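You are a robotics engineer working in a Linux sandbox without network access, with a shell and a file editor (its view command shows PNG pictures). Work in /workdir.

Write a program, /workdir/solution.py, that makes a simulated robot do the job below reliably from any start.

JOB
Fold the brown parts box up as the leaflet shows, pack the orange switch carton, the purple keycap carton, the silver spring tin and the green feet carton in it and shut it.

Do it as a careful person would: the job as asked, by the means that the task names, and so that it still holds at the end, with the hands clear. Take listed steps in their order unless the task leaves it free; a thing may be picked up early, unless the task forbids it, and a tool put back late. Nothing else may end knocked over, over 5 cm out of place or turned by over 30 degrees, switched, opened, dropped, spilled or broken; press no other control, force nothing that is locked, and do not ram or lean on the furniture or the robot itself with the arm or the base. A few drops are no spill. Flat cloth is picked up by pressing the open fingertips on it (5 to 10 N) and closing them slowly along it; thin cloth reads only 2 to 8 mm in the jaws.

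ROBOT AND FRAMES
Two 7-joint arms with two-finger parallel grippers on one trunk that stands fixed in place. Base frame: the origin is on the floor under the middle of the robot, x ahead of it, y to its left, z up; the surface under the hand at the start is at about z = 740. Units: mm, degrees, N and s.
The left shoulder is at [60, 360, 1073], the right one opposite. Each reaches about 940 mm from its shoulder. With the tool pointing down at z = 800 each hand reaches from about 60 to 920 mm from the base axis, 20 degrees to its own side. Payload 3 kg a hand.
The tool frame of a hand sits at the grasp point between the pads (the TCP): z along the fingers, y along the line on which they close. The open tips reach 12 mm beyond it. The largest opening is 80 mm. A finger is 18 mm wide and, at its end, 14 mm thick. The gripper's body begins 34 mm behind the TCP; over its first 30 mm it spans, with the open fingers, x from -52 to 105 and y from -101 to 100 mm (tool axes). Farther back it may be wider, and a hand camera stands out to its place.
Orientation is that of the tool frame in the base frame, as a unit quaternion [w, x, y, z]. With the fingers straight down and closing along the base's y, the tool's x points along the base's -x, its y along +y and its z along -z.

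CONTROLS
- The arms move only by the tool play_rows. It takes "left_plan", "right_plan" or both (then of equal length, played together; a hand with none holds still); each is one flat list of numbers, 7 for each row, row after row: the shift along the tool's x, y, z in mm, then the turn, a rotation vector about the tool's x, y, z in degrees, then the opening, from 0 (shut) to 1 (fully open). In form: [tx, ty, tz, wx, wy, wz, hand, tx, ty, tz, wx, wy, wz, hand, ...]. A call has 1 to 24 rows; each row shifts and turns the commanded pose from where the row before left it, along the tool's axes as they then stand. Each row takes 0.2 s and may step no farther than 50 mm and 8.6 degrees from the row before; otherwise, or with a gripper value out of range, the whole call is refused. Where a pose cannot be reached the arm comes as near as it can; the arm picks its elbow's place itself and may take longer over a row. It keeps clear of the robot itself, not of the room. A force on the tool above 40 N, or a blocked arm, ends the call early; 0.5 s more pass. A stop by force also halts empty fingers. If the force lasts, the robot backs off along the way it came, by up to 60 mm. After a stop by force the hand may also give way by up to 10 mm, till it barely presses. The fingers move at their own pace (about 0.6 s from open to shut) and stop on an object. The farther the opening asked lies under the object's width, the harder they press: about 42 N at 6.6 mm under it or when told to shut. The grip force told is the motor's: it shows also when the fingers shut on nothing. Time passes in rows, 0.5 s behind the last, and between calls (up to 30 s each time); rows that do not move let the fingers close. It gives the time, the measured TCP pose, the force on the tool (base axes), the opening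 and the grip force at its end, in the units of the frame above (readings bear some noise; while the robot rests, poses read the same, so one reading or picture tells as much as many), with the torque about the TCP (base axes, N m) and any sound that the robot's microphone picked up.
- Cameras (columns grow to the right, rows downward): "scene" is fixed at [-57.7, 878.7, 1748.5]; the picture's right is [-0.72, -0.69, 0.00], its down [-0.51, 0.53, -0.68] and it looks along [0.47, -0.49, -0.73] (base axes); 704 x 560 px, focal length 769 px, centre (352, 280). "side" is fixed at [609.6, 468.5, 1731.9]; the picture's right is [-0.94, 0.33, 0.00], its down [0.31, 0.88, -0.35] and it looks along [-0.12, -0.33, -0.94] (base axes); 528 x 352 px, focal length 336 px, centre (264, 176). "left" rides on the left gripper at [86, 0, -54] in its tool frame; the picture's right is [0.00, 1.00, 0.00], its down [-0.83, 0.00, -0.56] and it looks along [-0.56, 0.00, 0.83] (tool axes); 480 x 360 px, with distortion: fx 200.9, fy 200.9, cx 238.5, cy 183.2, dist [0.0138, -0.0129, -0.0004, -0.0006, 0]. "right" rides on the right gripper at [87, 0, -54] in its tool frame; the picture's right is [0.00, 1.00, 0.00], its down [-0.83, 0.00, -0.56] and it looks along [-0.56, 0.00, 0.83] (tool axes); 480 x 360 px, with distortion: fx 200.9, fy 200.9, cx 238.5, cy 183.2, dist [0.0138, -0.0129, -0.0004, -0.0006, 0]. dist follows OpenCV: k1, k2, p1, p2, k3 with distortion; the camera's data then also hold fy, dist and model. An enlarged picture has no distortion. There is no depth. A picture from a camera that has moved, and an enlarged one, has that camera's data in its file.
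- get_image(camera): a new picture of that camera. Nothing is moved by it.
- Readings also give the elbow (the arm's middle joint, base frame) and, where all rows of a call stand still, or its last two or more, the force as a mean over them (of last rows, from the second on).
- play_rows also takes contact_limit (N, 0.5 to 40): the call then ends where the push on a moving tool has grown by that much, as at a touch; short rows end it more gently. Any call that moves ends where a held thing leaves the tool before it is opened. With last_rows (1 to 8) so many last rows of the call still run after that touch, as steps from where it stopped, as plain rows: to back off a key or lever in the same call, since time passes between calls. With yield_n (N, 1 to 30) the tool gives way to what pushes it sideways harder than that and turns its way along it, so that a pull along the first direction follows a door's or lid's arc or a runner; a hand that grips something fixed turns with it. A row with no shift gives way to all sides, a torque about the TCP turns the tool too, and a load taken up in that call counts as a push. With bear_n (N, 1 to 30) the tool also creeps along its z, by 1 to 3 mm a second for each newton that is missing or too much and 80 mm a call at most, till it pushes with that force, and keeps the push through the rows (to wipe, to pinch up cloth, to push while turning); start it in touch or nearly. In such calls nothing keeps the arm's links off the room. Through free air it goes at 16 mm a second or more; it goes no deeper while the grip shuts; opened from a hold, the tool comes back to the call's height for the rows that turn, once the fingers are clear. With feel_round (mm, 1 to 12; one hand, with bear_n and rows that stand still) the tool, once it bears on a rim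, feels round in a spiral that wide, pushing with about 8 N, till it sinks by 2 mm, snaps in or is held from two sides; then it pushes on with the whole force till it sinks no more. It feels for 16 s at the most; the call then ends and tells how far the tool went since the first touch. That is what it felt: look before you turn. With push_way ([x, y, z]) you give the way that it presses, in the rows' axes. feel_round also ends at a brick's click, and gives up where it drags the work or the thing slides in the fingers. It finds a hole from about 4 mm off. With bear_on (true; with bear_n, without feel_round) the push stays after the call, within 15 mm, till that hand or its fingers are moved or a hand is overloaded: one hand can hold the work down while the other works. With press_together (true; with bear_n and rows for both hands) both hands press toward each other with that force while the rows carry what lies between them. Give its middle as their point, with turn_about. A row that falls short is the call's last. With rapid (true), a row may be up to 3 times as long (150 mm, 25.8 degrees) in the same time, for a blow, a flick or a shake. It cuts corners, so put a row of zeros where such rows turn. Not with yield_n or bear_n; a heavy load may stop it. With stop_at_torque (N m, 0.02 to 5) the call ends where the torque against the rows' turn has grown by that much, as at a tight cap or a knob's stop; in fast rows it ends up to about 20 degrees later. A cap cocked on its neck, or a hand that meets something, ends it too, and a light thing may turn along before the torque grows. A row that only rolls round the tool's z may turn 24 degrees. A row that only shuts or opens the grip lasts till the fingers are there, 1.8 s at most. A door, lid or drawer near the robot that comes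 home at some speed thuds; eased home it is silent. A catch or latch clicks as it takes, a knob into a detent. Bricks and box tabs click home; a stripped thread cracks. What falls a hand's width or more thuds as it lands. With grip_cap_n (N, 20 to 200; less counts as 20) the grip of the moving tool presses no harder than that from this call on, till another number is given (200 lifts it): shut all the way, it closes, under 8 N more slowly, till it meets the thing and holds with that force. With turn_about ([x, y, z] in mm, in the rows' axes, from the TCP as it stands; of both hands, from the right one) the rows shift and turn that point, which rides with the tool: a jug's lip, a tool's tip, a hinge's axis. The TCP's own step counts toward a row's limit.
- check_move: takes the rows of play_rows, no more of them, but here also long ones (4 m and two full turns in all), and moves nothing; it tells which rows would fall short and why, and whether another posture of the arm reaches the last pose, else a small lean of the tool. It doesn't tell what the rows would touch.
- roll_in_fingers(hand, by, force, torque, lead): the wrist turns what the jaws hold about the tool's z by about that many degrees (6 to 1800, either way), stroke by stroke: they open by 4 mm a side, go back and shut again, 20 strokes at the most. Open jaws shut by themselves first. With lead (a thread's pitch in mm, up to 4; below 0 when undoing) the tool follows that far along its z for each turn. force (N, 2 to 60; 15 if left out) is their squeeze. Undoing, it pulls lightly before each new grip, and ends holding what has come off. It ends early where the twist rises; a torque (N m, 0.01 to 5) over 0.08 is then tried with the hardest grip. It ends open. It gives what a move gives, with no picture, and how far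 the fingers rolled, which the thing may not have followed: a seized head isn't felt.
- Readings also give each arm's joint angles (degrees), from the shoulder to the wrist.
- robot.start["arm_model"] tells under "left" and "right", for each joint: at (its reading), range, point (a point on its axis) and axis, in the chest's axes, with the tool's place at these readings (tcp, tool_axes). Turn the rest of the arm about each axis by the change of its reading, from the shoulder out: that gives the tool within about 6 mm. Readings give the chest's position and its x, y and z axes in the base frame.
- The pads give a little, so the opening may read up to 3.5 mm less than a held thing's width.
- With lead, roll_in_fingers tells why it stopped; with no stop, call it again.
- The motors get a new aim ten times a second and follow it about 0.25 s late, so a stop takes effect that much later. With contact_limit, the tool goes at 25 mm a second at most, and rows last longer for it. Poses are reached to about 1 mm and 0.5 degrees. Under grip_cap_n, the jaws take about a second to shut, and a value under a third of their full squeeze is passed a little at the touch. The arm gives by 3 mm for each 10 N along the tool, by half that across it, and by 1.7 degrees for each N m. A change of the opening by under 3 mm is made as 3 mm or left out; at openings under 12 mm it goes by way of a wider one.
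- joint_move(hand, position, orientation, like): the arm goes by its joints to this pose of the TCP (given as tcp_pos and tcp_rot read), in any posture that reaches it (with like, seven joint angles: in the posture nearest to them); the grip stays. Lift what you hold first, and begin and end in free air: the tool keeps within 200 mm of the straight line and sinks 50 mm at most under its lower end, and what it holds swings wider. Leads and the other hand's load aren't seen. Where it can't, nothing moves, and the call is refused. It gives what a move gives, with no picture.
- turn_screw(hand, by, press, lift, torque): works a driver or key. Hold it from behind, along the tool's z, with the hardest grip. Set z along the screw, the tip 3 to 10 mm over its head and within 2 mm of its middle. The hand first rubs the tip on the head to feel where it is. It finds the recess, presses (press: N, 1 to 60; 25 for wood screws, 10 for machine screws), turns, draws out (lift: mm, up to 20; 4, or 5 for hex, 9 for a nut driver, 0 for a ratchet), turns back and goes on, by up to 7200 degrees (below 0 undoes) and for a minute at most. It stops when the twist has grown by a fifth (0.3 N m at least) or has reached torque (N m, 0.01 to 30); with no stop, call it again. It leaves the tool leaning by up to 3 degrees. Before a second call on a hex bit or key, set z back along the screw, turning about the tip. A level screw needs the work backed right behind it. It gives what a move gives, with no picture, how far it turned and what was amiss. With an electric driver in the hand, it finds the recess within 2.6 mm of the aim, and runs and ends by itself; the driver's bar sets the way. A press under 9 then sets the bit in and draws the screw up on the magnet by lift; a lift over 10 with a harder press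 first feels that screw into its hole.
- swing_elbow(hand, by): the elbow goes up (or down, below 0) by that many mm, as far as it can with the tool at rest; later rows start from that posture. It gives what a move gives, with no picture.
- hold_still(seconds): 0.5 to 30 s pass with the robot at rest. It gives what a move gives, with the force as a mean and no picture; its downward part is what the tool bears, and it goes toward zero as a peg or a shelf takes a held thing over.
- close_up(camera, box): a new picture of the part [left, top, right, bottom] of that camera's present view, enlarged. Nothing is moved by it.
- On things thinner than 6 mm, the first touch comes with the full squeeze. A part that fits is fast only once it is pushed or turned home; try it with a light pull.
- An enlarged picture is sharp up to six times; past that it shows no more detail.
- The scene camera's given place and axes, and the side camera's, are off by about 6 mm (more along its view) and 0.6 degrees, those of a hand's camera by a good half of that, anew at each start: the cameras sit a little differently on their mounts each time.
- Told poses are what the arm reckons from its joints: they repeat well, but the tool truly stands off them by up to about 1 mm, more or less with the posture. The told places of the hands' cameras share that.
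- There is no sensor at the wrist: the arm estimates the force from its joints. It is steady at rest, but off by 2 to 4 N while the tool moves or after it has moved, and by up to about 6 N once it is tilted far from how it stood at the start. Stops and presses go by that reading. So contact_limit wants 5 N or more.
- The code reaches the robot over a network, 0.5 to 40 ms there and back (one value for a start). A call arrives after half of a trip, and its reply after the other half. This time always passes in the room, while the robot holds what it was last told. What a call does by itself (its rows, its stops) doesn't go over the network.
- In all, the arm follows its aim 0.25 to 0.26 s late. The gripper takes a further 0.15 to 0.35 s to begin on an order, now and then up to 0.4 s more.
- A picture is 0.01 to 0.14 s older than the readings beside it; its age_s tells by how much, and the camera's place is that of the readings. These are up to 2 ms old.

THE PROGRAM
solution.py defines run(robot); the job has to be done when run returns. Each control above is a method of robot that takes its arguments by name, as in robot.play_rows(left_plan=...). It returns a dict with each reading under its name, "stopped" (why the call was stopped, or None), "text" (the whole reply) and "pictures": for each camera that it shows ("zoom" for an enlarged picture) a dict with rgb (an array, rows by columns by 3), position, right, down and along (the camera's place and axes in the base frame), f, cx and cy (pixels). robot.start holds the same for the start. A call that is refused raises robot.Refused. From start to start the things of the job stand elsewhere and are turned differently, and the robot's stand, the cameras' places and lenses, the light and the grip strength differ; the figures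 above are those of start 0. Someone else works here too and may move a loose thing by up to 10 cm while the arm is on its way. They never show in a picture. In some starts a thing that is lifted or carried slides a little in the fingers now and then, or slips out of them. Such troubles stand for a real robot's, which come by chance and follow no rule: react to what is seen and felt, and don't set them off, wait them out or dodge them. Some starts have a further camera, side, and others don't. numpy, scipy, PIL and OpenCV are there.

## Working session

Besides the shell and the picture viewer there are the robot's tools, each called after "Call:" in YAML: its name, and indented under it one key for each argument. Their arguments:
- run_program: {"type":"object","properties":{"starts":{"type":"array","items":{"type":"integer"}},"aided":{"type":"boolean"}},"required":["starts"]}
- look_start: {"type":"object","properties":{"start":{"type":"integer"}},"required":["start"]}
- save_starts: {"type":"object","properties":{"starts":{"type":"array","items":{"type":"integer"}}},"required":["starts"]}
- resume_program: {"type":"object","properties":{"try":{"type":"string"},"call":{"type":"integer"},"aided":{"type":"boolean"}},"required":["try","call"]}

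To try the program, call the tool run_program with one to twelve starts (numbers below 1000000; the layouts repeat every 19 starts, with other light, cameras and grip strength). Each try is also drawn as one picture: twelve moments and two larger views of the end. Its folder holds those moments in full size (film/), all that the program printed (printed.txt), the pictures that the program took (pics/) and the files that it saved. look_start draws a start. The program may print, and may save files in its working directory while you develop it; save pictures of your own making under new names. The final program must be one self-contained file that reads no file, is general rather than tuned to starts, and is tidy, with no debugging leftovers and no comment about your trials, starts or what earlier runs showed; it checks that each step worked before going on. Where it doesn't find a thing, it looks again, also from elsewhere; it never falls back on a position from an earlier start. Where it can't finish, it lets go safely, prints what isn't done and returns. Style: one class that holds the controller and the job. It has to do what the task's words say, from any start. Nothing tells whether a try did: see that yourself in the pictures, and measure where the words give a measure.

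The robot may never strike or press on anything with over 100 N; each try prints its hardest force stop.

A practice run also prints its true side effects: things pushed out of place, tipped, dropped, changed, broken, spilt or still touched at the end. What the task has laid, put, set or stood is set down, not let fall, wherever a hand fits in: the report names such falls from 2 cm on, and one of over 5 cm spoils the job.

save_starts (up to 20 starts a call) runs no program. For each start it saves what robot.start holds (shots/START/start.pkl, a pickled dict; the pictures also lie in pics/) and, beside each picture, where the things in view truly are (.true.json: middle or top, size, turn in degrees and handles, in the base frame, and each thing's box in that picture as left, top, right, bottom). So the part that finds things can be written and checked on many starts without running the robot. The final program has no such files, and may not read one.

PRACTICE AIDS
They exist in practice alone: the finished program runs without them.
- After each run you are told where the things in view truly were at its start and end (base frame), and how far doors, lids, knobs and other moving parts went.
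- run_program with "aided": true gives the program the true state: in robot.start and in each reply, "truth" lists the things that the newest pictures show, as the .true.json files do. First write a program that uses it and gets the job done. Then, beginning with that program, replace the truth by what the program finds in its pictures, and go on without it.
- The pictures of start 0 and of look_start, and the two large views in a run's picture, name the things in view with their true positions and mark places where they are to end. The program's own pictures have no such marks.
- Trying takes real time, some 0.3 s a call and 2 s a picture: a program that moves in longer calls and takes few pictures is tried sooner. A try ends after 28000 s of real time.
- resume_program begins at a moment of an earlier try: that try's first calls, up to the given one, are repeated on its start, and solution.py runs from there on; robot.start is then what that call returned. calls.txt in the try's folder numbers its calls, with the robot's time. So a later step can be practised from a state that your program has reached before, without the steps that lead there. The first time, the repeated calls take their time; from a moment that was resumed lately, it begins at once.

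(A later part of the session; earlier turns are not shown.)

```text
truly, parts that move: brown parts box front wall turns from 90 (shut) to 0 (open) degrees: -0 at the start, -0 to 91.1 on the way, 89.4 at the end; brown parts box wall top turns from 90 (shut) to 0 (open) degrees: -0 at the start, -0 to 92.4 on the way, 89.1 at the end; brown parts box back wall turns from 90 (shut) to 0 (open) degrees: -0 at the start, -1.2 to 90.6 on the way, 36.8 at the end; brown parts box inner wall turns from 90 (shut) to 0 (open) degrees: -0 at the start, -0 to 107.7 on the way, 90.1 at the end; brown parts box right side turns from 90 (shut) to 0 (open) degrees: 0 at the start, 0 to 139 on the way, 89.1 at the end; brown parts box left side turns from 90 (shut) to 0 (open) degrees: 0 at the start, 0 to 138.1 on the way, 89.2 at the end; brown parts box right front ear turns from 90 (shut) to 0 (open) degrees: -0 at the start, -9.3 to 144.3 on the way, 89.6 at the end; brown parts box left front ear turns from 90 (shut) to 0 (open) degrees: -0 at the start, -7.4 to 145.5 on the way, 89.6 at the end

start 5003: the program ran to its end; ended at 840 s after 483 calls; force stops 0; side effects: none; picture: runs/121_start5003/film.png
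truly, at the start (base frame, mm): brown parts box middle [581.0, 241.0, 741.0], turned 57.0 degrees; orange switch carton middle [669.0, -126.0, 754.0], turned -25.0 degrees; brown parts box inside top [580.0, 242.0, 743.0], turned 57.0 degrees; purple keycap carton middle [717.0, -238.0, 753.0], turned -32.0 degrees; silver spring tin middle [628.0, -191.0, 753.0], turned -28.0 degrees; green feet carton middle [757.0, -173.0, 753.0], turned -22.0 degrees; teal t-shirt middle [629.0, -486.0, 786.0], its own corners (two of the hem, then the upper outer ends) [[727.0, -529.0, 742.0], [695.0, -510.0, 741.0], [726.0, -446.0, 770.0], [725.0, -460.0, 744.0]], the middle of its top edge [570.0, -464.0, 819.0], 12% lying open; blue order tray middle [690.0, -181.0, 746.0], turned -28.0 degrees; brown parts box left side middle [515.0, 140.0, 741.0], turned to 0.0 degrees (shut 90.0, open 0.0); brown parts box front wall middle [653.0, 194.0, 741.0], turned to -0.0 degrees (shut 90.0, open 0.0); brown parts box left front ear middle [588.0, 92.0, 741.0], turned to -0.0 degrees (shut 90.0, open 0.0); brown parts box wall top middle [677.0, 178.0, 741.0], turned to -0.0 degrees (shut 90.0, open 0.0); brown parts box inner wall middle [700.0, 163.0, 741.0], turned to -0.0 degrees (shut 90.0, open 0.0); brown parts box back wall middle [509.0, 288.0, 741.0], turned to -0.0 degrees (shut 90.0, open 0.0); brown parts box left back ear middle [443.0, 187.0, 741.0], turned to 0.0 degrees (shut 90.0, open 0.0); brown parts box right side middle [648.0, 342.0, 741.0], turned to -0.0 degrees (shut 90.0, open 0.0)
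truly, at the end (base frame, mm): brown parts box middle [468.0, 176.0, 741.0], turned -100.0 degrees; orange switch carton middle [669.0, -126.0, 754.0], turned -25.0 degrees; brown parts box inside top [470.0, 175.0, 743.0], turned -100.0 degrees; purple keycap carton middle [717.0, -238.0, 753.0], turned -32.0 degrees; silver spring tin middle [628.0, -191.0, 753.0], turned -28.0 degrees; green feet carton middle [757.0, -173.0, 753.0], turned -22.0 degrees; brown parts box right lid wing middle [610.0, 39.0, 778.0], turned to 0.0 degrees (shut 90.0, open 0.0); brown parts box left side middle [485.0, 271.0, 766.0], turned to 88.8 degrees (shut 90.0, open 0.0); brown parts box right back ear middle [516.0, 96.0, 767.0], turned to 85.0 degrees (shut 90.0, open 0.0); brown parts box right side middle [452.0, 80.0, 766.0], turned to 88.8 degrees (shut 90.0, open 0.0); brown parts box left back ear middle [540.0, 234.0, 767.0], turned to 85.1 degrees (shut 90.0, open 0.0); brown parts box left lid wing middle [640.0, 239.0, 795.0], turned to 87.4 degrees (shut 90.0, open 0.0); brown parts box left front ear middle [423.0, 253.0, 767.0], turned to 89.6 degrees (shut 90.0, open 0.0); brown parts box right front ear middle [399.0, 119.0, 767.0], turned to 89.6 degrees (shut 90.0, open 0.0); brown parts box lid flap middle [684.0, 137.0, 816.0], turned to 56.5 degrees (shut 90.0, open 0.0); brown parts box lid middle [627.0, 147.0, 777.0], turned to -0.1 degrees (shut 90.0, open 0.0)
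truly, parts that move: brown parts box left side turns from 90 (shut) to 0 (open) degrees: 0 at the start, 0 to 139.4 on the way, 88.8 at the end; brown parts box front wall turns from 90 (shut) to 0 (open) degrees: -0 at the start, -0 to 91.1 on the way, 89.5 at the end; brown parts box left front ear turns from 90 (shut) to 0 (open) degrees: -0 at the start, -10 to 145 on the way, 89.6 at the end; brown parts box wall top turns from 90 (shut) to 0 (open) degrees: -0 at the start, -0 to 94.8 on the way, 81.8 at the end; brown parts box inner wall turns from 90 (shut) to 0 (open) degrees: -0 at the start, -0 to 109.3 on the way, 97.3 at the end; brown parts box back wall turns from 90 (shut) to 0 (open) degrees: -0 at the start, -1.1 to 90.6 on the way, 19.8 at the end; brown parts box left back ear turns from 90 (shut) to 0 (open) degrees: 0 at the start, -10 to 145.2 on the way, 85.1 at the end; brown parts box right side turns from 90 (shut) to 0 (open) degrees: -0 at the start, -0 to 139.5 on the way, 88.8 at the end

start 5004: the program ran to its end; ended at 932 s after 576 calls; force stops 0; side effects: none; picture: runs/121_start5004/film.png
truly, at the start (base frame, mm): brown parts box middle [555.0, 113.0, 741.0], turned -99.0 degrees; orange switch carton middle [617.0, -130.0, 754.0], turned -69.0 degrees; brown parts box inside top [556.0, 112.0, 743.0], turned -99.0 degrees; purple keycap carton middle [574.0, -244.0, 753.0], turned -76.0 degrees; silver spring tin middle [543.0, -149.0, 753.0], turned -72.0 degrees; green feet carton middle [648.0, -225.0, 753.0], turned -66.0 degrees; brown parts box front wall middle [470.0, 127.0, 741.0], turned to -0.0 degrees (shut 90.0, open 0.0); brown parts box right side middle [535.0, -7.0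, 741.0], turned to 0.0 degrees (shut 90.0, open 0.0); brown parts box back wall middle [640.0, 99.0, 741.0], turned to -0.0 degrees (shut 90.0, open 0.0); brown parts box wall top middle [442.0, 131.0, 741.0], turned to -0.0 degrees (shut 90.0, open 0.0); brown parts box right front ear middle [449.0, 7.0, 741.0], turned to -0.0 degrees (shut 90.0, open 0.0); brown parts box inner wall middle [415.0, 135.0, 741.0], turned to -0.0 degrees (shut 90.0, open 0.0); brown parts box right back ear middle [620.0, -21.0, 741.0], turned to 0.0 degrees (shut 90.0, open 0.0); brown parts box left side middle [574.0, 232.0, 741.0], turned to 0.0 degrees (shut 90.0, open 0.0); brown parts box left front ear middle [488.0, 246.0, 741.0], turned to -0.0 degrees (shut 90.0, open 0.0); brown parts box left back ear middle [659.0, 218.0, 741.0], turned to 0.0 degrees (shut 90.0, open 0.0)
truly, at the end (base frame, mm): brown parts box middle [499.0, 148.0, 741.0], turned -24.0 degrees; orange switch carton middle [510.0, 173.0, 753.0], turned 156.0 degrees; brown parts box inside top [500.0, 149.0, 743.0], turned -24.0 degrees; purple keycap carton middle [492.0, 130.0, 752.0], turned -23.0 degrees; silver spring tin middle [558.0, 122.0, 752.0], turned -70.0 degrees; green feet carton middle [443.0, 174.0, 752.0], turned -113.0 degrees; brown parts box wall top middle [476.0, 94.0, 791.0], turned to 87.5 degrees (shut 90.0, open 0.0); brown parts box front wall middle [475.0, 91.0, 766.0], turned to 89.4 degrees (shut 90.0, open 0.0); brown parts box inner wall middle [478.0, 98.0, 767.0], turned to 91.6 degrees (shut 90.0, open 0.0); brown parts box lid flap middle [479.0, 102.0, 764.0], turned to 84.3 degrees (shut 90.0, open 0.0); brown parts box lid middle [502.0, 154.0, 787.0],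 turned to 95.4 degrees (shut 90.0, open 0.0); brown parts box right lid wing middle [585.0, 116.0, 769.0], turned to 91.4 degrees (shut 90.0, open 0.0); brown parts box right side middle [588.0, 109.0, 766.0], turned to 89.8 degrees (shut 90.0, open 0.0); brown parts box left front ear middle [414.0, 121.0, 766.0], turned to 89.6 degrees (shut 90.0, open 0.0); brown parts box left back ear middle [460.0, 229.0, 766.0], turned to 89.4 degrees (shut 90.0, open 0.0); brown parts box back wall middle [524.0, 205.0, 766.0], turned to 87.6 degrees (shut 90.0, open 0.0)
truly, parts that move: brown parts box front wall turns from 90 (shut) to 0 (open) degrees: -0 at the start, -0 to 91.1 on the way, 89.4 at the end; brown parts box right side turns from 90 (shut) to 0 (open) degrees: 0 at the start, 0 to 138.6 on the way, 89.8 at the end; brown parts box back wall turns from 90 (shut) to 0 (open) degrees: -0 at the start, -1.1 to 91 on the way, 87.6 at the end; brown parts box wall top turns from 90 (shut) to 0 (open) degrees: -0 at the start, -0 to 93.3 on the way, 87.5 at the end; brown parts box right front ear turns from 90 (shut) to 0 (open) degrees: -0 at the start, -8.4 to 144.8 on the way, 89.6 at the end; brown parts box inner wall turns from 90 (shut) to 0 (open) degrees: -0 at the start, -0 to 109 on the way, 91.6 at the end; brown parts box right back ear turns from 90 (shut) to 0 (open) degrees: 0 at the start, -8.4 to 145.1 on the way, 89.5 at the end; brown parts box left side turns from 90 (shut) to 0 (open) degrees: 0 at the start, 0 to 138.1 on the way, 89.8 at the end

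start 5005: the program ran to its end; ended at 943 s after 576 calls; force stops 0; side effects: none; picture: runs/121_start5005/film.png
truly, at the start (base frame, mm): brown parts box middle [525.0, 262.0, 741.0], turned -41.0 degrees; orange switch carton middle [463.0, -223.0, 754.0], turned 103.0 degrees; brown parts box inside top [526.0, 263.0, 743.0], turned -41.0 degrees; purple keycap carton middle [522.0, -117.0, 753.0], turned 96.0 degrees; silver spring tin middle [539.0, -215.0, 753.0], turned 100.0 degrees; green feet carton middle [446.0, -125.0, 753.0], turned 106.0 degrees; brown parts box right back ear middle [673.0, 248.0, 741.0], turned to 0.0 degrees (shut 90.0, open 0.0); brown parts box back wall middle [581.0, 328.0, 741.0], turned to -0.0 degrees (shut 90.0, open 0.0); brown parts box right lid wing middle [719.0, 319.0, 741.0], turned to 0.0 degrees (shut 90.0, open 0.0); brown parts box lid middle [634.0, 389.0, 741.0], turned to -0.0 degrees (shut 90.0, open 0.0); brown parts box right side middle [617.0, 183.0, 741.0], turned to 0.0 degrees (shut 90.0, open 0.0); blue order tray middle [493.0, -173.0, 746.0], turned 100.0 degrees; teal t-shirt middle [529.0, -536.0, 786.0], its own corners (two of the hem, then the upper outer ends) [[627.0, -579.0, 742.0], [595.0, -560.0, 741.0], [626.0, -496.0, 770.0], [625.0, -510.0, 744.0]], the middle of its top edge [470.0, -515.0, 819.0], 12% lying open; brown parts box lid flap middle [684.0, 447.0, 741.0], turned to 0.0 degrees (shut 90.0, open 0.0); brown parts box right front ear middle [560.0, 117.0, 741.0], turned to -0.0 degrees (shut 90.0, open 0.0); brown parts box left back ear middle [489.0, 406.0, 741.0], turned to 0.0 degrees (shut 90.0, open 0.0)
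truly, at the end (base frame, mm): brown parts box middle [509.0, 144.0, 741.0], turned -25.0 degrees; orange switch carton middle [521.0, 167.0, 753.0], turned -25.0 degrees; brown parts box inside top [510.0, 145.0, 743.0], turned -25.0 degrees; purple keycap carton middle [501.0, 126.0, 752.0], turned 155.0 degrees; silver spring tin middle [566.0, 115.0, 752.0], turned 101.0 degrees; green feet carton middle [453.0, 172.0, 752.0], turned 65.0 degrees; brown parts box wall top middle [485.0, 91.0, 791.0], turned to 86.6 degrees (shut 90.0, open 0.0); brown parts box right front ear middle [546.0, 63.0, 766.0], turned to 89.6 degrees (shut 90.0, open 0.0); brown parts box front wall middle [483.0, 88.0, 766.0], turned to 89.4 degrees (shut 90.0, open 0.0); brown parts box inner wall middle [486.0, 94.0, 767.0], turned to 92.6 degrees (shut 90.0, open 0.0); brown parts box lid flap middle [488.0, 98.0, 765.0], turned to 84.4 degrees (shut 90.0, open 0.0); brown parts box lid middle [512.0, 150.0, 788.0], turned to 95.2 degrees (shut 90.0, open 0.0); brown parts box right lid wing middle [595.0, 110.0, 770.0], turned to 90.1 degrees (shut 90.0, open 0.0); brown parts box right side middle [597.0, 103.0, 766.0], turned to 89.8 degrees (shut 90.0, open 0.0); brown parts box left front ear middle [424.0, 119.0, 766.0], turned to 89.6 degrees (shut 90.0, open 0.0); brown parts box left back ear middle [471.0, 226.0, 766.0], turned to 89.5 degrees (shut 90.0, open 0.0)
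truly, parts that move: brown parts box right back ear turns from 90 (shut) to 0 (open) degrees: 0 at the start, -6.8 to 145.1 on the way, 90 at the end; brown parts box back wall turns from 90 (shut) to 0 (open) degrees: -0 at the start, -1 to 90.6 on the way, 87.6 at the end; brown parts box right lid wing turns from 90 (shut) to 0 (open) degrees: 0 at the start, 0 to 153.9 on the way, 90.1 at the end; brown parts box lid turns from 90 (shut) to 0 (open) degrees: -0 at the start, -0.7 to 95.3 on the way, 95.2 at the end; brown parts box right side turns from 90 (shut) to 0 (open) degrees: 0 at the start, 0 to 137.8 on the way, 89.8 at the end; brown parts box lid flap turns from 90 (shut) to 0 (open) degrees: 0 at the start, -0.2 to 116.2 on the way, 84.4 at the end; brown parts box right front ear turns from 90 (shut) to 0 (open) degrees: -0 at the start, -6.8 to 145.1 on the way, 89.6 at the end; brown parts box left back ear turns from 90 (shut) to 0 (open) degrees: 0 at the start, -10.7 to 145.5 on the way, 89.5 at the end

start 5006: the program ran to its end; ended at 998 s after 623 calls; force stops 1, the hardest at 40 N; side effects: none; picture: runs/121_start5006/film.png
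truly, at the start (base frame, mm): brown parts box middle [470.0, 262.0, 741.0], turned -133.0 degrees; orange switch carton middle [456.0, -127.0, 754.0], turned -45.0 degrees; brown parts box inside top [471.0, 260.0, 743.0], turned -133.0 degrees; purple keycap carton middle [464.0, -248.0, 753.0], turned -52.0 degrees; silver spring tin middle [397.0, -174.0, 753.0], turned -48.0 degrees; green feet carton middle [523.0, -201.0, 753.0], turned -42.0 degrees; blue order tray middle [458.0, -186.0, 746.0], turned -48.0 degrees; brown parts box back wall middle [533.0, 202.0, 741.0], turned to -0.0 degrees (shut 90.0, open 0.0); brown parts box left back ear middle [615.0, 291.0, 741.0], turned to 0.0 degrees (shut 90.0, open 0.0); brown parts box left side middle [553.0, 350.0, 741.0], turned to 0.0 degrees (shut 90.0, open 0.0); brown parts box lid middle [591.0, 147.0, 741.0], turned to -0.0 degrees (shut 90.0, open 0.0); brown parts box left lid wing middle [669.0, 225.0, 741.0], turned to 0.0 degrees (shut 90.0, open 0.0); brown parts box front wall middle [407.0, 321.0, 741.0], turned to -0.0 degrees (shut 90.0, open 0.0); brown parts box left front ear middle [489.0, 410.0, 741.0], turned to -0.0 degrees (shut 90.0, open 0.0); brown parts box right back ear middle [449.0, 115.0, 741.0], turned to 0.0 degrees (shut 90.0, open 0.0); brown parts box lid flap middle [647.0, 94.0, 741.0], turned to 0.0 degrees (shut 90.0, open 0.0)
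truly, at the end (base frame, mm): brown parts box middle [500.0, 148.0, 741.0], turned -24.0 degrees; orange switch carton middle [512.0, 173.0, 753.0], turned 156.0 degrees; brown parts box inside top [501.0, 149.0, 743.0], turned -24.0 degrees; purple keycap carton middle [493.0, 128.0, 752.0], turned -24.0 degrees; green feet carton middle [443.0, 174.0, 752.0], turned -114.0 degrees; brown parts box wall top middle [477.0, 94.0, 791.0], turned to 85.9 degrees (shut 90.0, open 0.0); brown parts box right front ear middle [538.0, 67.0, 766.0], turned to 89.6 degrees (shut 90.0, open 0.0); brown parts box front wall middle [475.0, 91.0, 766.0], turned to 89.4 degrees (shut 90.0, open 0.0); brown parts box inner wall middle [478.0, 98.0, 767.0], turned to 93.3 degrees (shut 90.0, open 0.0); brown parts box lid flap middle [480.0, 102.0, 765.0], turned to 84.5 degrees (shut 90.0, open 0.0); brown parts box lid middle [503.0, 154.0, 788.0], turned to 95.2 degrees (shut 90.0, open 0.0); brown parts box right lid wing middle [587.0, 115.0, 770.0], turned to 89.7 degrees (shut 90.0, open 0.0); brown parts box right side middle [589.0, 108.0, 766.0], turned to 89.7 degrees (shut 90.0, open 0.0); brown parts box left front ear middle [415.0, 122.0, 766.0], turned to 89.6 degrees (shut 90.0, open 0.0); brown parts box left back ear middle [461.0, 229.0, 766.0], turned to 89.6 degrees (shut 90.0, open 0.0); brown parts box back wall middle [526.0, 205.0, 766.0], turned to 87.6 degrees (shut 90.0, open 0.0)
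truly, parts that move: brown parts box back wall turns from 90 (shut) to 0 (open) degrees: -0 at the start, -1.1 to 91.2 on the way, 87.6 at the end; brown parts box left back ear turns from 90 (shut) to 0 (open) degrees: 0 at the start, -9.6 to 144.6 on the way, 89.6 at the end; brown parts box left side turns from 90 (shut) to 0 (open) degrees: 0 at the start, 0 to 139.2 on the way, 89.7 at the end; brown parts box lid turns from 90 (shut) to 0 (open) degrees: -0 at the start, -0.7 to 95.2 on the way, 95.2 at the end; brown parts box left lid wing turns from 90 (shut) to 0 (open) degrees: 0 at the start, 0 to 153.2 on the way, 89.8 at the end; brown parts box front wall turns from 90 (shut) to 0 (open) degrees: -0 at the start, -0 to 91.2 on the way, 89.4 at the end; brown parts box left front ear turns from 90 (shut) to 0 (open) degrees: -0 at the start, -9.6 to 145.5 on the way, 89.6 at the end; brown parts box right back ear turns from 90 (shut) to 0 (open) degrees: 0 at the start, -7.5 to 145.6 on the way, 89.4 at the end

start 5007: the program ran to its end; ended at 932 s after 578 calls; force stops 0; side effects: none; picture: runs/121_start5007/film.png
truly, at the start (base frame, mm): brown parts box middle [512.0, 193.0, 741.0], turned 0.0 degrees; orange switch carton middle [486.0, -266.0, 754.0], turned -167.0 degrees; brown parts box inside top [512.0, 195.0, 743.0], turned 0.0 degrees; purple keycap carton middle [380.0, -207.0, 753.0], turned -174.0 degrees; silver spring tin middle [478.0, -190.0, 753.0], turned -170.0 degrees; green feet carton middle [388.0, -283.0, 753.0], turned -164.0 degrees; brown parts box right side middle [633.0, 193.0, 741.0], turned to 0.0 degrees (shut 90.0, open 0.0); brown parts box right front ear middle [633.0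, 106.0, 741.0], turned to -0.0 degrees (shut 90.0, open 0.0); brown parts box right back ear middle [633.0, 279.0, 741.0], turned to 0.0 degrees (shut 90.0, open 0.0); parts box leaflet middle [886.0, 248.0, 873.0], turned -96.0 degrees; brown parts box front wall middle [512.0, 107.0, 741.0], turned to -0.0 degrees (shut 90.0, open 0.0); blue order tray middle [435.0, -236.0, 746.0], turned -170.0 degrees; brown parts box wall top middle [512.0, 79.0, 741.0], turned to -0.0 degrees (shut 90.0, open 0.0); brown parts box back wall middle [512.0, 279.0, 741.0], turned to -0.0 degrees (shut 90.0, open 0.0); brown parts box right lid wing middle [622.0, 363.0, 741.0], turned to 0.0 degrees (shut 90.0, open 0.0); brown parts box inner wall middle [512.0, 52.0, 741.0], turned to -0.0 degrees (shut 90.0, open 0.0)
truly, at the end (base frame, mm): brown parts box middle [500.0, 148.0, 741.0], turned -24.0 degrees; orange switch carton middle [513.0, 172.0, 753.0], turned 156.0 degrees; brown parts box inside top [501.0, 150.0, 743.0], turned -24.0 degrees; purple keycap carton middle [492.0, 129.0, 752.0], turned 157.0 degrees; silver spring tin middle [558.0, 120.0, 752.0], turned -169.0 degrees; green feet carton middle [443.0, 173.0, 752.0], turned 66.0 degrees; brown parts box wall top middle [477.0, 94.0, 791.0], turned to 87.2 degrees (shut 90.0, open 0.0); brown parts box right front ear middle [538.0, 67.0, 766.0], turned to 89.6 degrees (shut 90.0, open 0.0); brown parts box front wall middle [475.0, 91.0, 766.0], turned to 89.4 degrees (shut 90.0, open 0.0); brown parts box inner wall middle [478.0, 98.0, 767.0], turned to 92.0 degrees (shut 90.0, open 0.0); brown parts box lid flap middle [480.0, 102.0, 765.0], turned to 84.4 degrees (shut 90.0, open 0.0); brown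 parts box lid middle [503.0, 154.0, 788.0], turned to 95.3 degrees (shut 90.0, open 0.0); brown parts box right lid wing middle [587.0, 116.0, 770.0], turned to 89.1 degrees (shut 90.0, open 0.0); brown parts box right side middle [589.0, 109.0, 766.0], turned to 89.8 degrees (shut 90.0, open 0.0); brown parts box left front ear middle [415.0, 122.0, 766.0], turned to 89.6 degrees (shut 90.0, open 0.0); brown parts box left back ear middle [461.0, 229.0, 766.0], turned to 89.5 degrees (shut 90.0, open 0.0)
truly, parts that move: brown parts box right side turns from 90 (shut) to 0 (open) degrees: 0 at the start, 0 to 138.1 on the way, 89.8 at the end; brown parts box right front ear turns from 90 (shut) to 0 (open) degrees: -0 at the start, -7.3 to 144.8 on the way, 89.6 at the end; brown parts box right back ear turns from 90 (shut) to 0 (open) degrees: 0 at the start, -7.3 to 145.2 on the way, 89.3 at the end; brown parts box front wall turns from 90 (shut) to 0 (open) degrees: -0 at the start, -0 to 91.2 on the way, 89.4 at the end; brown parts box wall top turns from 90 (shut) to 0 (open) degrees: -0 at the start, -0 to 92 on the way, 87.2 at the end; brown parts box back wall turns from 90 (shut) to 0 (open) degrees: -0 at the start, -1.1 to 90.9 on the way, 87.6 at the end; brown parts box right lid wing turns from 90 (shut) to 0 (open) degrees: 0 at the start, 0 to 152.1 on the way, 89.1 at the end; brown parts box inner wall turns from 90 (shut) to 0 (open) degrees: -0 at the start, -0 to 110.2 on the way, 92 at the end

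start 5008: the program ran to its end; ended at 948 s after 596 calls; force stops 0; side effects: none; picture: runs/121_start5008/film.png
truly, at the start (base frame, mm): brown parts box middle [491.0, 319.0, 741.0], turned 23.0 degrees; orange switch carton middle [462.0, -117.0, 754.0], turned 15.0 degrees; brown parts box inside top [490.0, 320.0, 743.0], turned 23.0 degrees; purple keycap carton middle [570.0, -172.0, 753.0], turned 8.0 degrees; silver spring tin middle [473.0, -193.0, 753.0], turned 12.0 degrees; green feet carton middle [559.0, -96.0, 753.0], turned 18.0 degrees; blue order tray middle [514.0, -145.0, 746.0], turned 12.0 degrees; brown parts box front wall middle [524.0, 239.0, 741.0], turned to -0.0 degrees (shut 90.0, open 0.0); brown parts box wall top middle [535.0, 213.0, 741.0], turned to -0.0 degrees (shut 90.0, open 0.0); brown parts box left side middle [379.0, 271.0, 741.0], turned to 0.0 degrees (shut 90.0, open 0.0); brown parts box back wall middle [457.0, 398.0, 741.0], turned to -0.0 degrees (shut 90.0, open 0.0); brown parts box left front ear middle [413.0, 191.0, 741.0], turned to -0.0 degrees (shut 90.0, open 0.0); brown parts box inner wall middle [546.0, 188.0, 741.0], turned to -0.0 degrees (shut 90.0, open 0.0); brown parts box left back ear middle [346.0, 351.0, 741.0], turned to 0.0 degrees (shut 90.0, open 0.0); brown parts box right side middle [602.0, 366.0, 741.0], turned to 0.0 degrees (shut 90.0, open 0.0); brown parts box right front ear middle [636.0, 285.0, 741.0], turned to -0.0 degrees (shut 90.0, open 0.0)
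truly, at the end (base frame, mm): brown parts box middle [500.0, 146.0, 741.0], turned -24.0 degrees; orange switch carton middle [510.0, 170.0, 753.0], turned -23.0 degrees; brown parts box inside top [500.0, 147.0, 743.0], turned -24.0 degrees; purple keycap carton middle [492.0, 127.0, 752.0], turned -23.0 degrees; silver spring tin middle [558.0, 120.0, 752.0], turned 14.0 degrees; green feet carton middle [441.0, 172.0, 752.0], turned -114.0 degrees; brown parts box wall top middle [476.0, 92.0, 791.0], turned to 88.0 degrees (shut 90.0, open 0.0); brown parts box right front ear middle [538.0, 65.0, 766.0], turned to 89.6 degrees (shut 90.0, open 0.0); brown parts box front wall middle [475.0, 89.0, 766.0], turned to 89.4 degrees (shut 90.0, open 0.0); brown parts box inner wall middle [478.0, 96.0, 767.0], turned to 91.2 degrees (shut 90.0, open 0.0); brown parts box lid flap middle [480.0, 100.0, 765.0], turned to 84.5 degrees (shut 90.0, open 0.0); brown parts box lid middle [502.0, 152.0, 788.0], turned to 95.1 degrees (shut 90.0, open 0.0); brown parts box right lid wing middle [586.0, 114.0, 770.0], turned to 90.8 degrees (shut 90.0, open 0.0); brown parts box right side middle [588.0, 107.0, 766.0], turned to 89.7 degrees (shut 90.0, open 0.0); brown parts box left front ear middle [415.0, 119.0, 766.0], turned to 89.6 degrees (shut 90.0, open 0.0); brown parts box left back ear middle [460.0, 227.0, 766.0], turned to 89.4 degrees (shut 90.0, open 0.0)
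truly, parts that move: brown parts box front wall turns from 90 (shut) to 0 (open) degrees: -0 at the start, -0 to 91.2 on the way, 89.4 at the end; brown parts box wall top turns from 90 (shut) to 0 (open) degrees: -0 at the start, -0 to 92.6 on the way, 88 at the end; brown parts box left side turns from 90 (shut) to 0 (open) degrees: 0 at the start, 0 to 140 on the way, 89.7 at the end; brown parts box back wall turns from 90 (shut) to 0 (open) degrees: -0 at the start, -0.9 to 91 on the way, 87.6 at the end; brown parts box left front ear turns from 90 (shut) to 0 (open) degrees: -0 at the start, -11.3 to 145.1 on the way, 89.6 at the end; brown parts box inner wall turns from 90 (shut) to 0 (open) degrees: -0 at the start, -0 to 108.9 on the way, 91.2 at the end; brown parts box left back ear turns from 90 (shut) to 0 (open) degrees: 0 at the start, -11.3 to 144.6 on the way, 89.4 at the end; brown parts box right side turns from 90 (shut) to 0 (open) degrees: 0 at the start, 0 to 138.3 on the way, 89.7 at the end

start 5009: the program ran to its end; ended at 933 s after 579 calls; force stops 0; side effects: none; picture: runs/121_start5009/film.png
truly, at the start (base frame, mm): brown parts box middle [597.0, 182.0, 741.0], turned -14.0 degrees; orange switch carton middle [589.0, -192.0, 754.0], turned -155.0 degrees; brown parts box inside top [597.0, 184.0, 743.0], turned -14.0 degrees; purple keycap carton middle [472.0, -156.0, 753.0], turned -162.0 degrees; silver spring tin middle [565.0, -119.0, 753.0], turned -158.0 degrees; green feet carton middle [496.0, -229.0, 753.0], turned -152.0 degrees; brown parts box left side middle [479.0, 211.0, 741.0], turned to 0.0 degrees (shut 90.0, open 0.0); brown parts box left front ear middle [458.0, 126.0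, 741.0], turned to -0.0 degrees (shut 90.0, open 0.0); brown parts box left back ear middle [500.0, 294.0, 741.0], turned to 0.0 degrees (shut 90.0, open 0.0); brown parts box front wall middle [576.0, 98.0, 741.0], turned to -0.0 degrees (shut 90.0, open 0.0); brown parts box wall top middle [569.0, 71.0, 741.0], turned to -0.0 degrees (shut 90.0, open 0.0); brown parts box back wall middle [617.0, 266.0, 741.0], turned to -0.0 degrees (shut 90.0, open 0.0); brown parts box inner wall middle [563.0, 45.0, 741.0], turned to -0.0 degrees (shut 90.0, open 0.0); brown parts box left lid wing middle [531.0, 373.0, 741.0], turned to 0.0 degrees (shut 90.0, open 0.0); brown parts box lid middle [637.0, 344.0, 741.0], turned to -0.0 degrees (shut 90.0, open 0.0); brown parts box right side middle [714.0, 153.0, 741.0], turned to 0.0 degrees (shut 90.0, open 0.0)
truly, at the end (base frame, mm): brown parts box middle [501.0, 146.0, 741.0], turned -24.0 degrees; orange switch carton middle [511.0, 171.0, 753.0], turned 156.0 degrees; brown parts box inside top [501.0, 148.0, 743.0], turned -24.0 degrees; purple keycap carton middle [490.0, 129.0, 752.0], turned 156.0 degrees; silver spring tin middle [558.0, 119.0, 752.0], turned -157.0 degrees; green feet carton middle [441.0, 175.0, 752.0], turned 65.0 degrees; brown parts box wall top middle [477.0, 93.0, 791.0], turned to 87.0 degrees (shut 90.0, open 0.0); brown parts box right front ear middle [538.0, 65.0, 766.0], turned to 89.6 degrees (shut 90.0, open 0.0); brown parts box front wall middle [475.0, 90.0, 766.0], turned to 89.4 degrees (shut 90.0, open 0.0); brown parts box inner wall middle [478.0, 97.0, 767.0], turned to 92.1 degrees (shut 90.0, open 0.0); brown parts box lid flap middle [480.0, 101.0, 765.0], turned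 to 84.6 degrees (shut 90.0, open 0.0); brown parts box lid middle [503.0, 153.0, 788.0], turned to 95.1 degrees (shut 90.0, open 0.0); brown parts box right lid wing middle [586.0, 113.0, 770.0], turned to 90.6 degrees (shut 90.0, open 0.0); brown parts box right side middle [589.0, 107.0, 766.0], turned to 89.7 degrees (shut 90.0, open 0.0); brown parts box left front ear middle [415.0, 121.0, 766.0], turned to 89.6 degrees (shut 90.0, open 0.0); brown parts box left back ear middle [462.0, 228.0, 766.0], turned to 89.5 degrees (shut 90.0, open 0.0)
truly, parts that move: brown parts box left side turns from 90 (shut) to 0 (open) degrees: 0 at the start, 0 to 138.5 on the way, 89.7 at the end; brown parts box left front ear turns from 90 (shut) to 0 (open) degrees: -0 at the start, -8.1 to 144.5 on the way, 89.6 at the end; brown parts box left back ear turns from 90 (shut) to 0 (open) degrees: 0 at the start, -8.1 to 145.2 on the way, 89.5 at the end; brown parts box front wall turns from 90 (shut) to 0 (open) degrees: -0 at the start, -0 to 91.1 on the way, 89.4 at the end; brown parts box wall top turns from 90 (shut) to 0 (open) degrees: -0 at the start, -0 to 92.4 on the way, 87 at the end; brown parts box back wall turns from 90 (shut) to 0 (open) degrees: -0 at the start, -1.1 to 91.3 on the way, 87.6 at the end; brown parts box inner wall turns from 90 (shut) to 0 (open) degrees: -0 at the start, -0 to 108.1 on the way, 92.1 at the end; brown parts box left lid wing turns from 90 (shut) to 0 (open) degrees: 0 at the start, 0 to 154.4 on the way, 91 at the end
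```

```bash
cd /workdir
for s in 5002 5003 5006; do echo "== $s"; cut -c1-220 runs/121_start$s/log.txt | tail -32; done
```

```text
== 5002
#18 v8 survey [643,202,-47] 
#18 table 395.0 975.0 -100 [ 660. -220.]
#28   OFF r pin [ 1.2  0.5 14.4] 0.1
#28   lift l ls 270 -60 35
#62 v12 ras [646,202,-47]  ls=81
#79 v16 stbip [571,200,-89] 
#122 v20 rtrs [573,202,-89]  rs=82
#155 v24 ftlei [572,203,-88]  lfe=86 lbe=84
#188 v28 ftrei [572,202,-88]  rfe=84 rbe=86
#204 v32 stfw [571,204,-87]  fw=28
#223 HEARD click, click
#226   OFF r press_tabs [ 1.1  1.5 15.2] 0.9
#238 v36 ltfw [571,205,-87]  fw=28/90 wt=82 iw=97 ls=89 rs=89
#255 v40 stbip [536,151,-25]  fw=90
#274 v44 ftbw [537,151,-24]  bw=-0/43
#297 v48 ftf [537,153,-24]  bw=42/17 lf=58
#314 v52 stbip [480,181,-89]  bw=16
#356 v56 rtllw [481,181,-89]  llw=91
#362   appr l v58 [ 0.2 -3.1  0.1] [ 85 142]
#398 v60 rtrlw [481,181,-89]  rlw=91
#415 v64 stbip [535,152,-24] 
#431 v68 stt [535,151,-24]  wt=89 iw=90
#456   part ora v75  [ 2.7 -2.   0.1  0. ] 
#485   part pur v84  [ 3.5 -0.1  0.7 -0. ] 
#495   flat sil v88 [ 3.1 -1.2  0.1] tilt 0
#501 MOVED silver [ 580. -226.  753.] [ 627. -169.  753.] -18.0 0
#501   part sil v90 NONE [-45.9 -57.   -0.    0.1] 
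#501 pack the silver spring tin: the silver spring tin has moved
#563   part gre v108  [ 2.5 -0.4 -0.1 -0. ] 
#610 Stopped: the box was lost from sight. Not done: shut the lid.
== 5003
#18 v8 survey [582,241,57] 
#18 table 395.0 975.0 -65 [ 697.5 -200. ]
#28   lift l rs 90 60 35
#48   OFF r pin [ 0.7  1.  14.7] 0.2
#61 v12 ras [582,242,57]  rs=82
#78 v16 stbip [570,200,-90] 
#121 v20 rtls [571,201,-90]  ls=82
#154 v24 ftlei [571,200,-90]  lfe=85 lbe=85
#187 v28 ftrei [572,200,-90]  rfe=85 rbe=85
#203 v32 stfw [570,200,-90]  fw=0/28
#223 HEARD click, click
#227   OFF r press_tabs [ 0.9  1.2 14.7] 0.7
#239 v36 ltfw [571,200,-90]  fw=28/90 wt=84 iw=95 ls=89 rs=89
#256 v40 stbip [536,151,-25]  fw=89
#275 v44 ftbw [535,152,-25]  bw=-0/43
#298 v48 ftf [535,153,-25]  bw=42/17 lf=58
#315 v52 stbip [480,180,-90]  bw=17
#357 v56 rtllw [481,181,-90]  llw=91
#363   appr l v58 [-1.1 -1.9 -2.2] [ 75 196]
#363 raise the right lid wing: the box has moved
#374 v60 rtrlw [479,180,-94] 
#380   appr l v62 [-0.3  1.5 -0.2] [ 61 218]
#380 raise the right lid wing: the box has moved
#391 v64 rtrlw [477,179,-97] 
#397   appr l v66 [-1.6 -2.  -3.2] [ 96 171]
#401   lift r rlw 270 0 182
#436 v68 rtrlw [473,177,-99] 
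#442   appr l v70 [-2.8 -0.8 -3.1] [129 257]
#446   lift r rlw 90 0 182
#481 v72 rtrlw [468,176,-100] 
#483 Stopped: could not raise the right lid wing. Not done: fold the lid, pack the orange switch carton, pack the purple keycap carton, pack the silver spring tin, pack the green feet carton, shut the lid.
== 5006
#18 v8 survey [470,262,-133] 
#18 table 245.0 820.0 -55 [ 455. -200.]
#28   lift r rs 90 60 35
#33 KEY [('stops so far', '1, the hardest at 40 N')]
#33 raise a side: stopped in row 3 (left hand): the force on the tool passed its limit at 40 N (the readings are from after the stop); the commanded pose is now the measured one
#44 v12 ras [472,265,-132] 
#87 v16 ras [472,265,-132]  ls=82
#104 v20 stbip [490,200,-90] 
#114   lift r rs 270 0 0
#148 v24 rtrs [491,201,-89]  rs=81
#181 v28 ftlei [490,201,-89]  lfe=85 lbe=85
#214 v32 ftrei [491,200,-88]  rfe=84 rbe=86
#230 v36 stfw [490,201,-88]  fw=0/30
#250 HEARD click, click
#252   OFF r press_tabs [ 1.4  0.9 14.6] 0.6
#264 v40 ltfw [491,200,-87]  fw=29/90 wt=81 iw=98 ls=89 rs=89
#281 v44 stbip [501,150,-25]  fw=90
#300 v48 ftbw [500,151,-24]  bw=-0/44
#323 v52 ftf [499,151,-24]  bw=43/16 lf=58
#340 v56 stbip [456,180,-90]  bw=16
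#382 v60 rtllw [457,182,-90]  llw=90
#424 v64 rtrlw [458,181,-90]  rlw=90
#441 v68 stbip [500,150,-25] 
#457 v72 stt [501,150,-25]  wt=86 iw=93
#497 MOVED purple [ 464. -248.  753.] [ 456. -219.  753.] -51.0 0
#497   part pur v85 NONE [  8.9 -29.   -1.2  -0.9] 
#497 pack the purple keycap carton: the purple keycap carton has moved
#623 v118 stl [501,148,-23]  bw=19/88 lid=95 lf=84/90
#623 The box is folded, packed and shut.
```

```bash
cd /workdir && for s in 5000 5001 5004 5005 5007 5008 5009; do echo "== $s"; cut -c1-160 runs/121_start$s/log.txt | awk '/ftbw/{f=1} f || /:|OFF|ERR/' | tr '\n' '|' | sed 's/  */ /g'; echo; done
```

```text
== 5000
#273 v44 ftbw [500,150,-26] bw=-0/43|#296 v48 ftf [500,151,-26] bw=43/17 lf=58|#313 v52 stbip [455,179,-90] bw=17|#355 v56 rtllw [455,179,-91] llw=91/53|#378 v60 rtllw [455,179,-91] |#420 v64 rtrlw [456,180,-91] rlw=90|#437 v68 stbip [500,151,-25] |#453 v72 stt [500,150,-25] wt=87 iw=92|#599 v112 stl [504,144,-24] bw=20/87 lid=95 lf=84/90|#599 The box is folded, packed and shut.|
== 5001
#225 OFF r press_tabs [ 1.5 1.5 14.8] 0.7|#226 OFF r press_tabs [ 1.7 1.6 16.7] 0.7|#274 v44 ftbw [497,152,-25] bw=-0/43|#297 v48 ftf [497,152,-25] bw=43/17 lf=58|#314 v52 stbip [455,180,-90] bw=17|#356 v56 rtllw [455,181,-90] llw=91|#398 v60 rtrlw [457,182,-90] rlw=91|#415 v64 stbip [500,150,-26] |#431 v68 stt [500,150,-26] wt=86 iw=93|#471 MOVED purple [ 558. -193. 753.] [ 527. -188. 753.] 41.0 0|#471 part pur v81 NONE [30. -4.7 2.5 -0.1] |#471 pack the purple keycap carton: the purple keycap carton has moved|#597 v114 stl [499,147,-24] bw=20/88 lid=95/90 lf=84/90|#597 The box is folded, packed and shut.|
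== 5004
#225 OFF r press_tabs [ 1.4 1.7 14.6] 0.6|#273 v44 ftbw [500,152,-25] bw=-0/43|#296 v48 ftf [500,152,-25] bw=43/17 lf=58|#313 v52 stbip [456,182,-89] bw=17|#355 v56 rtllw [455,182,-90] llw=90|#397 v60 rtrlw [455,181,-90] rlw=92/98|#414 v64 stbip [500,152,-25] |#430 v68 stt [500,152,-25] wt=87 iw=92|#576 v108 stl [499,149,-23] bw=20/88 lid=95/90 lf=84/90|#576 The box is folded, packed and shut.|
== 5005
#225 OFF r press_tabs [ 0.7 2. 14.6] 0.8|#273 v44 ftbw [499,149,-26] bw=0/43|#296 v48 ftf [499,149,-27] bw=42/17 lf=58|#313 v52 stbip [456,180,-91] bw=17|#319 appr r v54 [-0.2 3. -0.3] [118 172]|#355 v56 rtllw [457,181,-91] llw=91|#397 v60 rtrlw [457,181,-92] rlw=91|#414 v64 stbip [501,149,-26] |#430 v68 stt [501,149,-26] wt=87 iw=92|#576 v108 stl [508,143,-25] bw=19/89 lid=95/89 lf=84/90|#576 The box is folded, packed and shut.|
== 5007
#227 OFF r press_tabs [ 0.9 1.1 14.7] 0.6|#275 v44 ftbw [500,149,-26] bw=-0/44|#298 v48 ftf [500,149,-26] bw=43/16 lf=58|#315 v52 stbip [457,181,-90] bw=16|#357 v56 rtllw [457,181,-91] llw=91|#399 v60 rtrlw [459,182,-90] rlw=90|#416 v64 stbip [501,149,-25] |#432 v68 stt [500,150,-25] wt=87 iw=92|#578 v108 stl [501,148,-24] bw=20/89 lid=95/89 lf=84/90|#578 The box is folded, packed and shut.|
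== 5008
#225 OFF r press_tabs [ 1.3 1.4 14.5] 0.7|#273 v44 ftbw [500,151,-24] bw=-0/43|#296 v48 ftf [499,152,-24] bw=43/16 lf=58|#313 v52 stbip [456,180,-90] bw=16|#355 v56 rtllw [456,181,-90] llw=91|#397 v60 rtrlw [457,180,-90] rlw=91|#414 v64 stbip [500,150,-25] |#430 v68 stt [500,150,-24] wt=88 iw=91|#470 MOVED purple [ 570. -172. 753.] [ 541. -165. 753.] 9.0 0|#470 part pur v81 NONE [30.7 -6.4 -0.5 0.8] |#470 pack the purple keycap carton: the purple keycap carton has moved|#596 v114 stl [500,146,-23] bw=19/88 lid=95 lf=84/90|#596 The box is folded, packed and shut.|
== 5009
#228 OFF r press_tabs [ 1.1 1.6 14.6] 0.7|#276 v44 ftbw [498,149,-26] bw=-0/44|#299 v48 ftf [499,150,-26] bw=43/17 lf=58|#316 v52 stbip [455,180,-90] bw=17|#358 v56 rtllw [456,180,-90] llw=91|#364 appr l v58 [ 0.5 -1. 0.8] [ 79 135]|#400 v60 rtrlw [457,180,-90] rlw=91|#417 v64 stbip [499,150,-26] |#433 v68 stt [499,150,-25] wt=87 iw=92|#579 v108 stl [500,147,-25] bw=20/88 lid=95/89 lf=85/90|#579 The box is folded, packed and shut.|
```

```bash
cd /workdir && python3 tr.py 121_start5002 572 600 | cut -c1-200; echo; python3 tr.py 121_start5003 350 366 | cut -c1-200
```

```text
#572 raise_lid r4 [97 -52 60] lag[0.3 0.2 -0.3] w79.4 F[4 0 1]
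#573 raise_lid r6 [97 -52 51] lag[-0.1 0.3 4] w79.4 F[4 4 10]
#574 hover l24 [-22 283 192] lag[-0.4 -0.2 0.3] w31.9 F[0 0 -1]
#575 raise_lid l4 [-22 283 35] lag[0.6 0.2 0.8] w31.9 F[1 0 0]
#576 raise_lid l8 [-22 203 35] lag[0.6 0.7 -0.2] w31.9 F[2 2 -1]
#577 raise_lid l24 [-22 30 84] lag[-0.4 0.4 -1] w31.9 F[1 1 -1]
#578 raise_lid l1 [-22 27 81] lag[0.1 1 -0.7] w31.9 F[-0 2 -1]
#579 raise_lid r13 [97 -134 106] lag[-0.6 -0.6 -0.8] w79.4 F[4 0 2]
#580 shut r11 [52 -126 154] lag[-0.2 0.1 -0.6] w55.6 F[2 1 -0]
#581 shut l2 [-22 22 76] lag[-0.5 1.3 -0.4] w79.7 F[1 1 0]
#582 shut r8 [52 -44 107] lag[-0.4 -0.4 -0.7] w55.6 F[2 2 1]
#583 shut r14 [52 -14 86] lag[0.1 -0.3 -0.9] w55.6 F[3 1 1]
#584 shut l6 [-22 19 71] lag[0 1.2 -0.8] w79.7 F[1 2 -1] r6 [52 -17 76] lag[-0.1 -0.1 -0.2] w55.6 F[2 1 1]
#585 shut l2 [-22 17 67] lag[-0.5 1.3 -0.7] w79.7 F[1 1 -0]
#586 shut r20 [52 -136 154] lag[0.5 -0.5 -1] w55.6 F[3 1 -1]
#587 shut l2 [-22 16 62] lag[0.3 1.5 -0.8] w79.7 F[1 0 -0]
#588 shut l1 [-22 15 59] lag[0.1 2 -0.6] w79.7 F[1 2 -1]
#589 shut l1 [-22 14 56] lag[-0 1.2 -0.4] w79.7 F[1 1 -0]
#590 shut l1 [-22 14 54] lag[0 1.7 0.4] w79.7 F[-0 1 0]
#591 wait hold_still
#592 shut l10 [-22 14 74] lag[-0.4 1.6 -0.5] w79.7 F[-0 1 -2]
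#593 rise l2 [-22 14 120] lag[-0.7 1.5 -1.6] w79.7 F[1 1 -2]
#594 look l23 [-78 215 218] lag[-0.2 1.6 -0.7] w79.7 F[-1 -2 -1] r23 [78 -125 218] lag[0.4 -0.6 -1.4] w79.4 F[2 1 0]
#597 look l3 [57 -133 218] lag[0.8 -0.6 -1.2] w79.7 F[1 -1 -1] r3 [-57 223 218] lag[0.3 0.7 -1.5] w79.4 F[-1 -1 -0]
#600 look l3 [-84 231 218] lag[0.3 -0.6 -1.2] w79.7 F[-0 1 -1] r3 [41 -122 218] lag[0.3 -1.6 -1.2] w79.4 F[2 2 -0]

#350 rise l2 [-109 186 76] lag[0.2 -0.3 0.7] w0.0 F[-1 0 -0]
#351 unpin r7 [30 170 11] lag[-0.9 0.4 -0.3] w48.1 F[-1 -1 -1]
#352 rise r2 [30 170 76] lag[-0.9 0.9 0] w48.1 F[-1 0 -2]
#353 look l7 [-187 45 218] lag[0.8 0.1 0.7] w79.8 F[-1 1 -1] r7 [187 45 218] lag[-0.5 0.1 0.5] w80.0 F[-1 -1 -1]
#356 settle joint_move
#357 settle joint_move
#358 can_play check_move every row is in reach:
#359 stand_aside l6 [-406 -33 218] lag[0.9 0.7 0.3] w79.8 F[-1 0 0]
#360 hover r14 [195 182 118] lag[0.1 -0.4 -0.1] w80.0 F[-2 -1 -2]
#361 hover l10 [-68 170 76] lag[1 0.1 -0.5] w47.9 F[-2 -0 -0]
#364 let_go l1 [-68 170 76] lag[0.5 0.1 -0.1] w61.9 F[-1 1 -0]
#365 let_go l2 [-68 170 91] lag[-0.4 0 -0.1] w61.9 F[-1 0 -1]
#366 let_go l7 [-68 170 161] lag[-0.3 0.2 0.2] w61.9 F[-1 0 -2]
```

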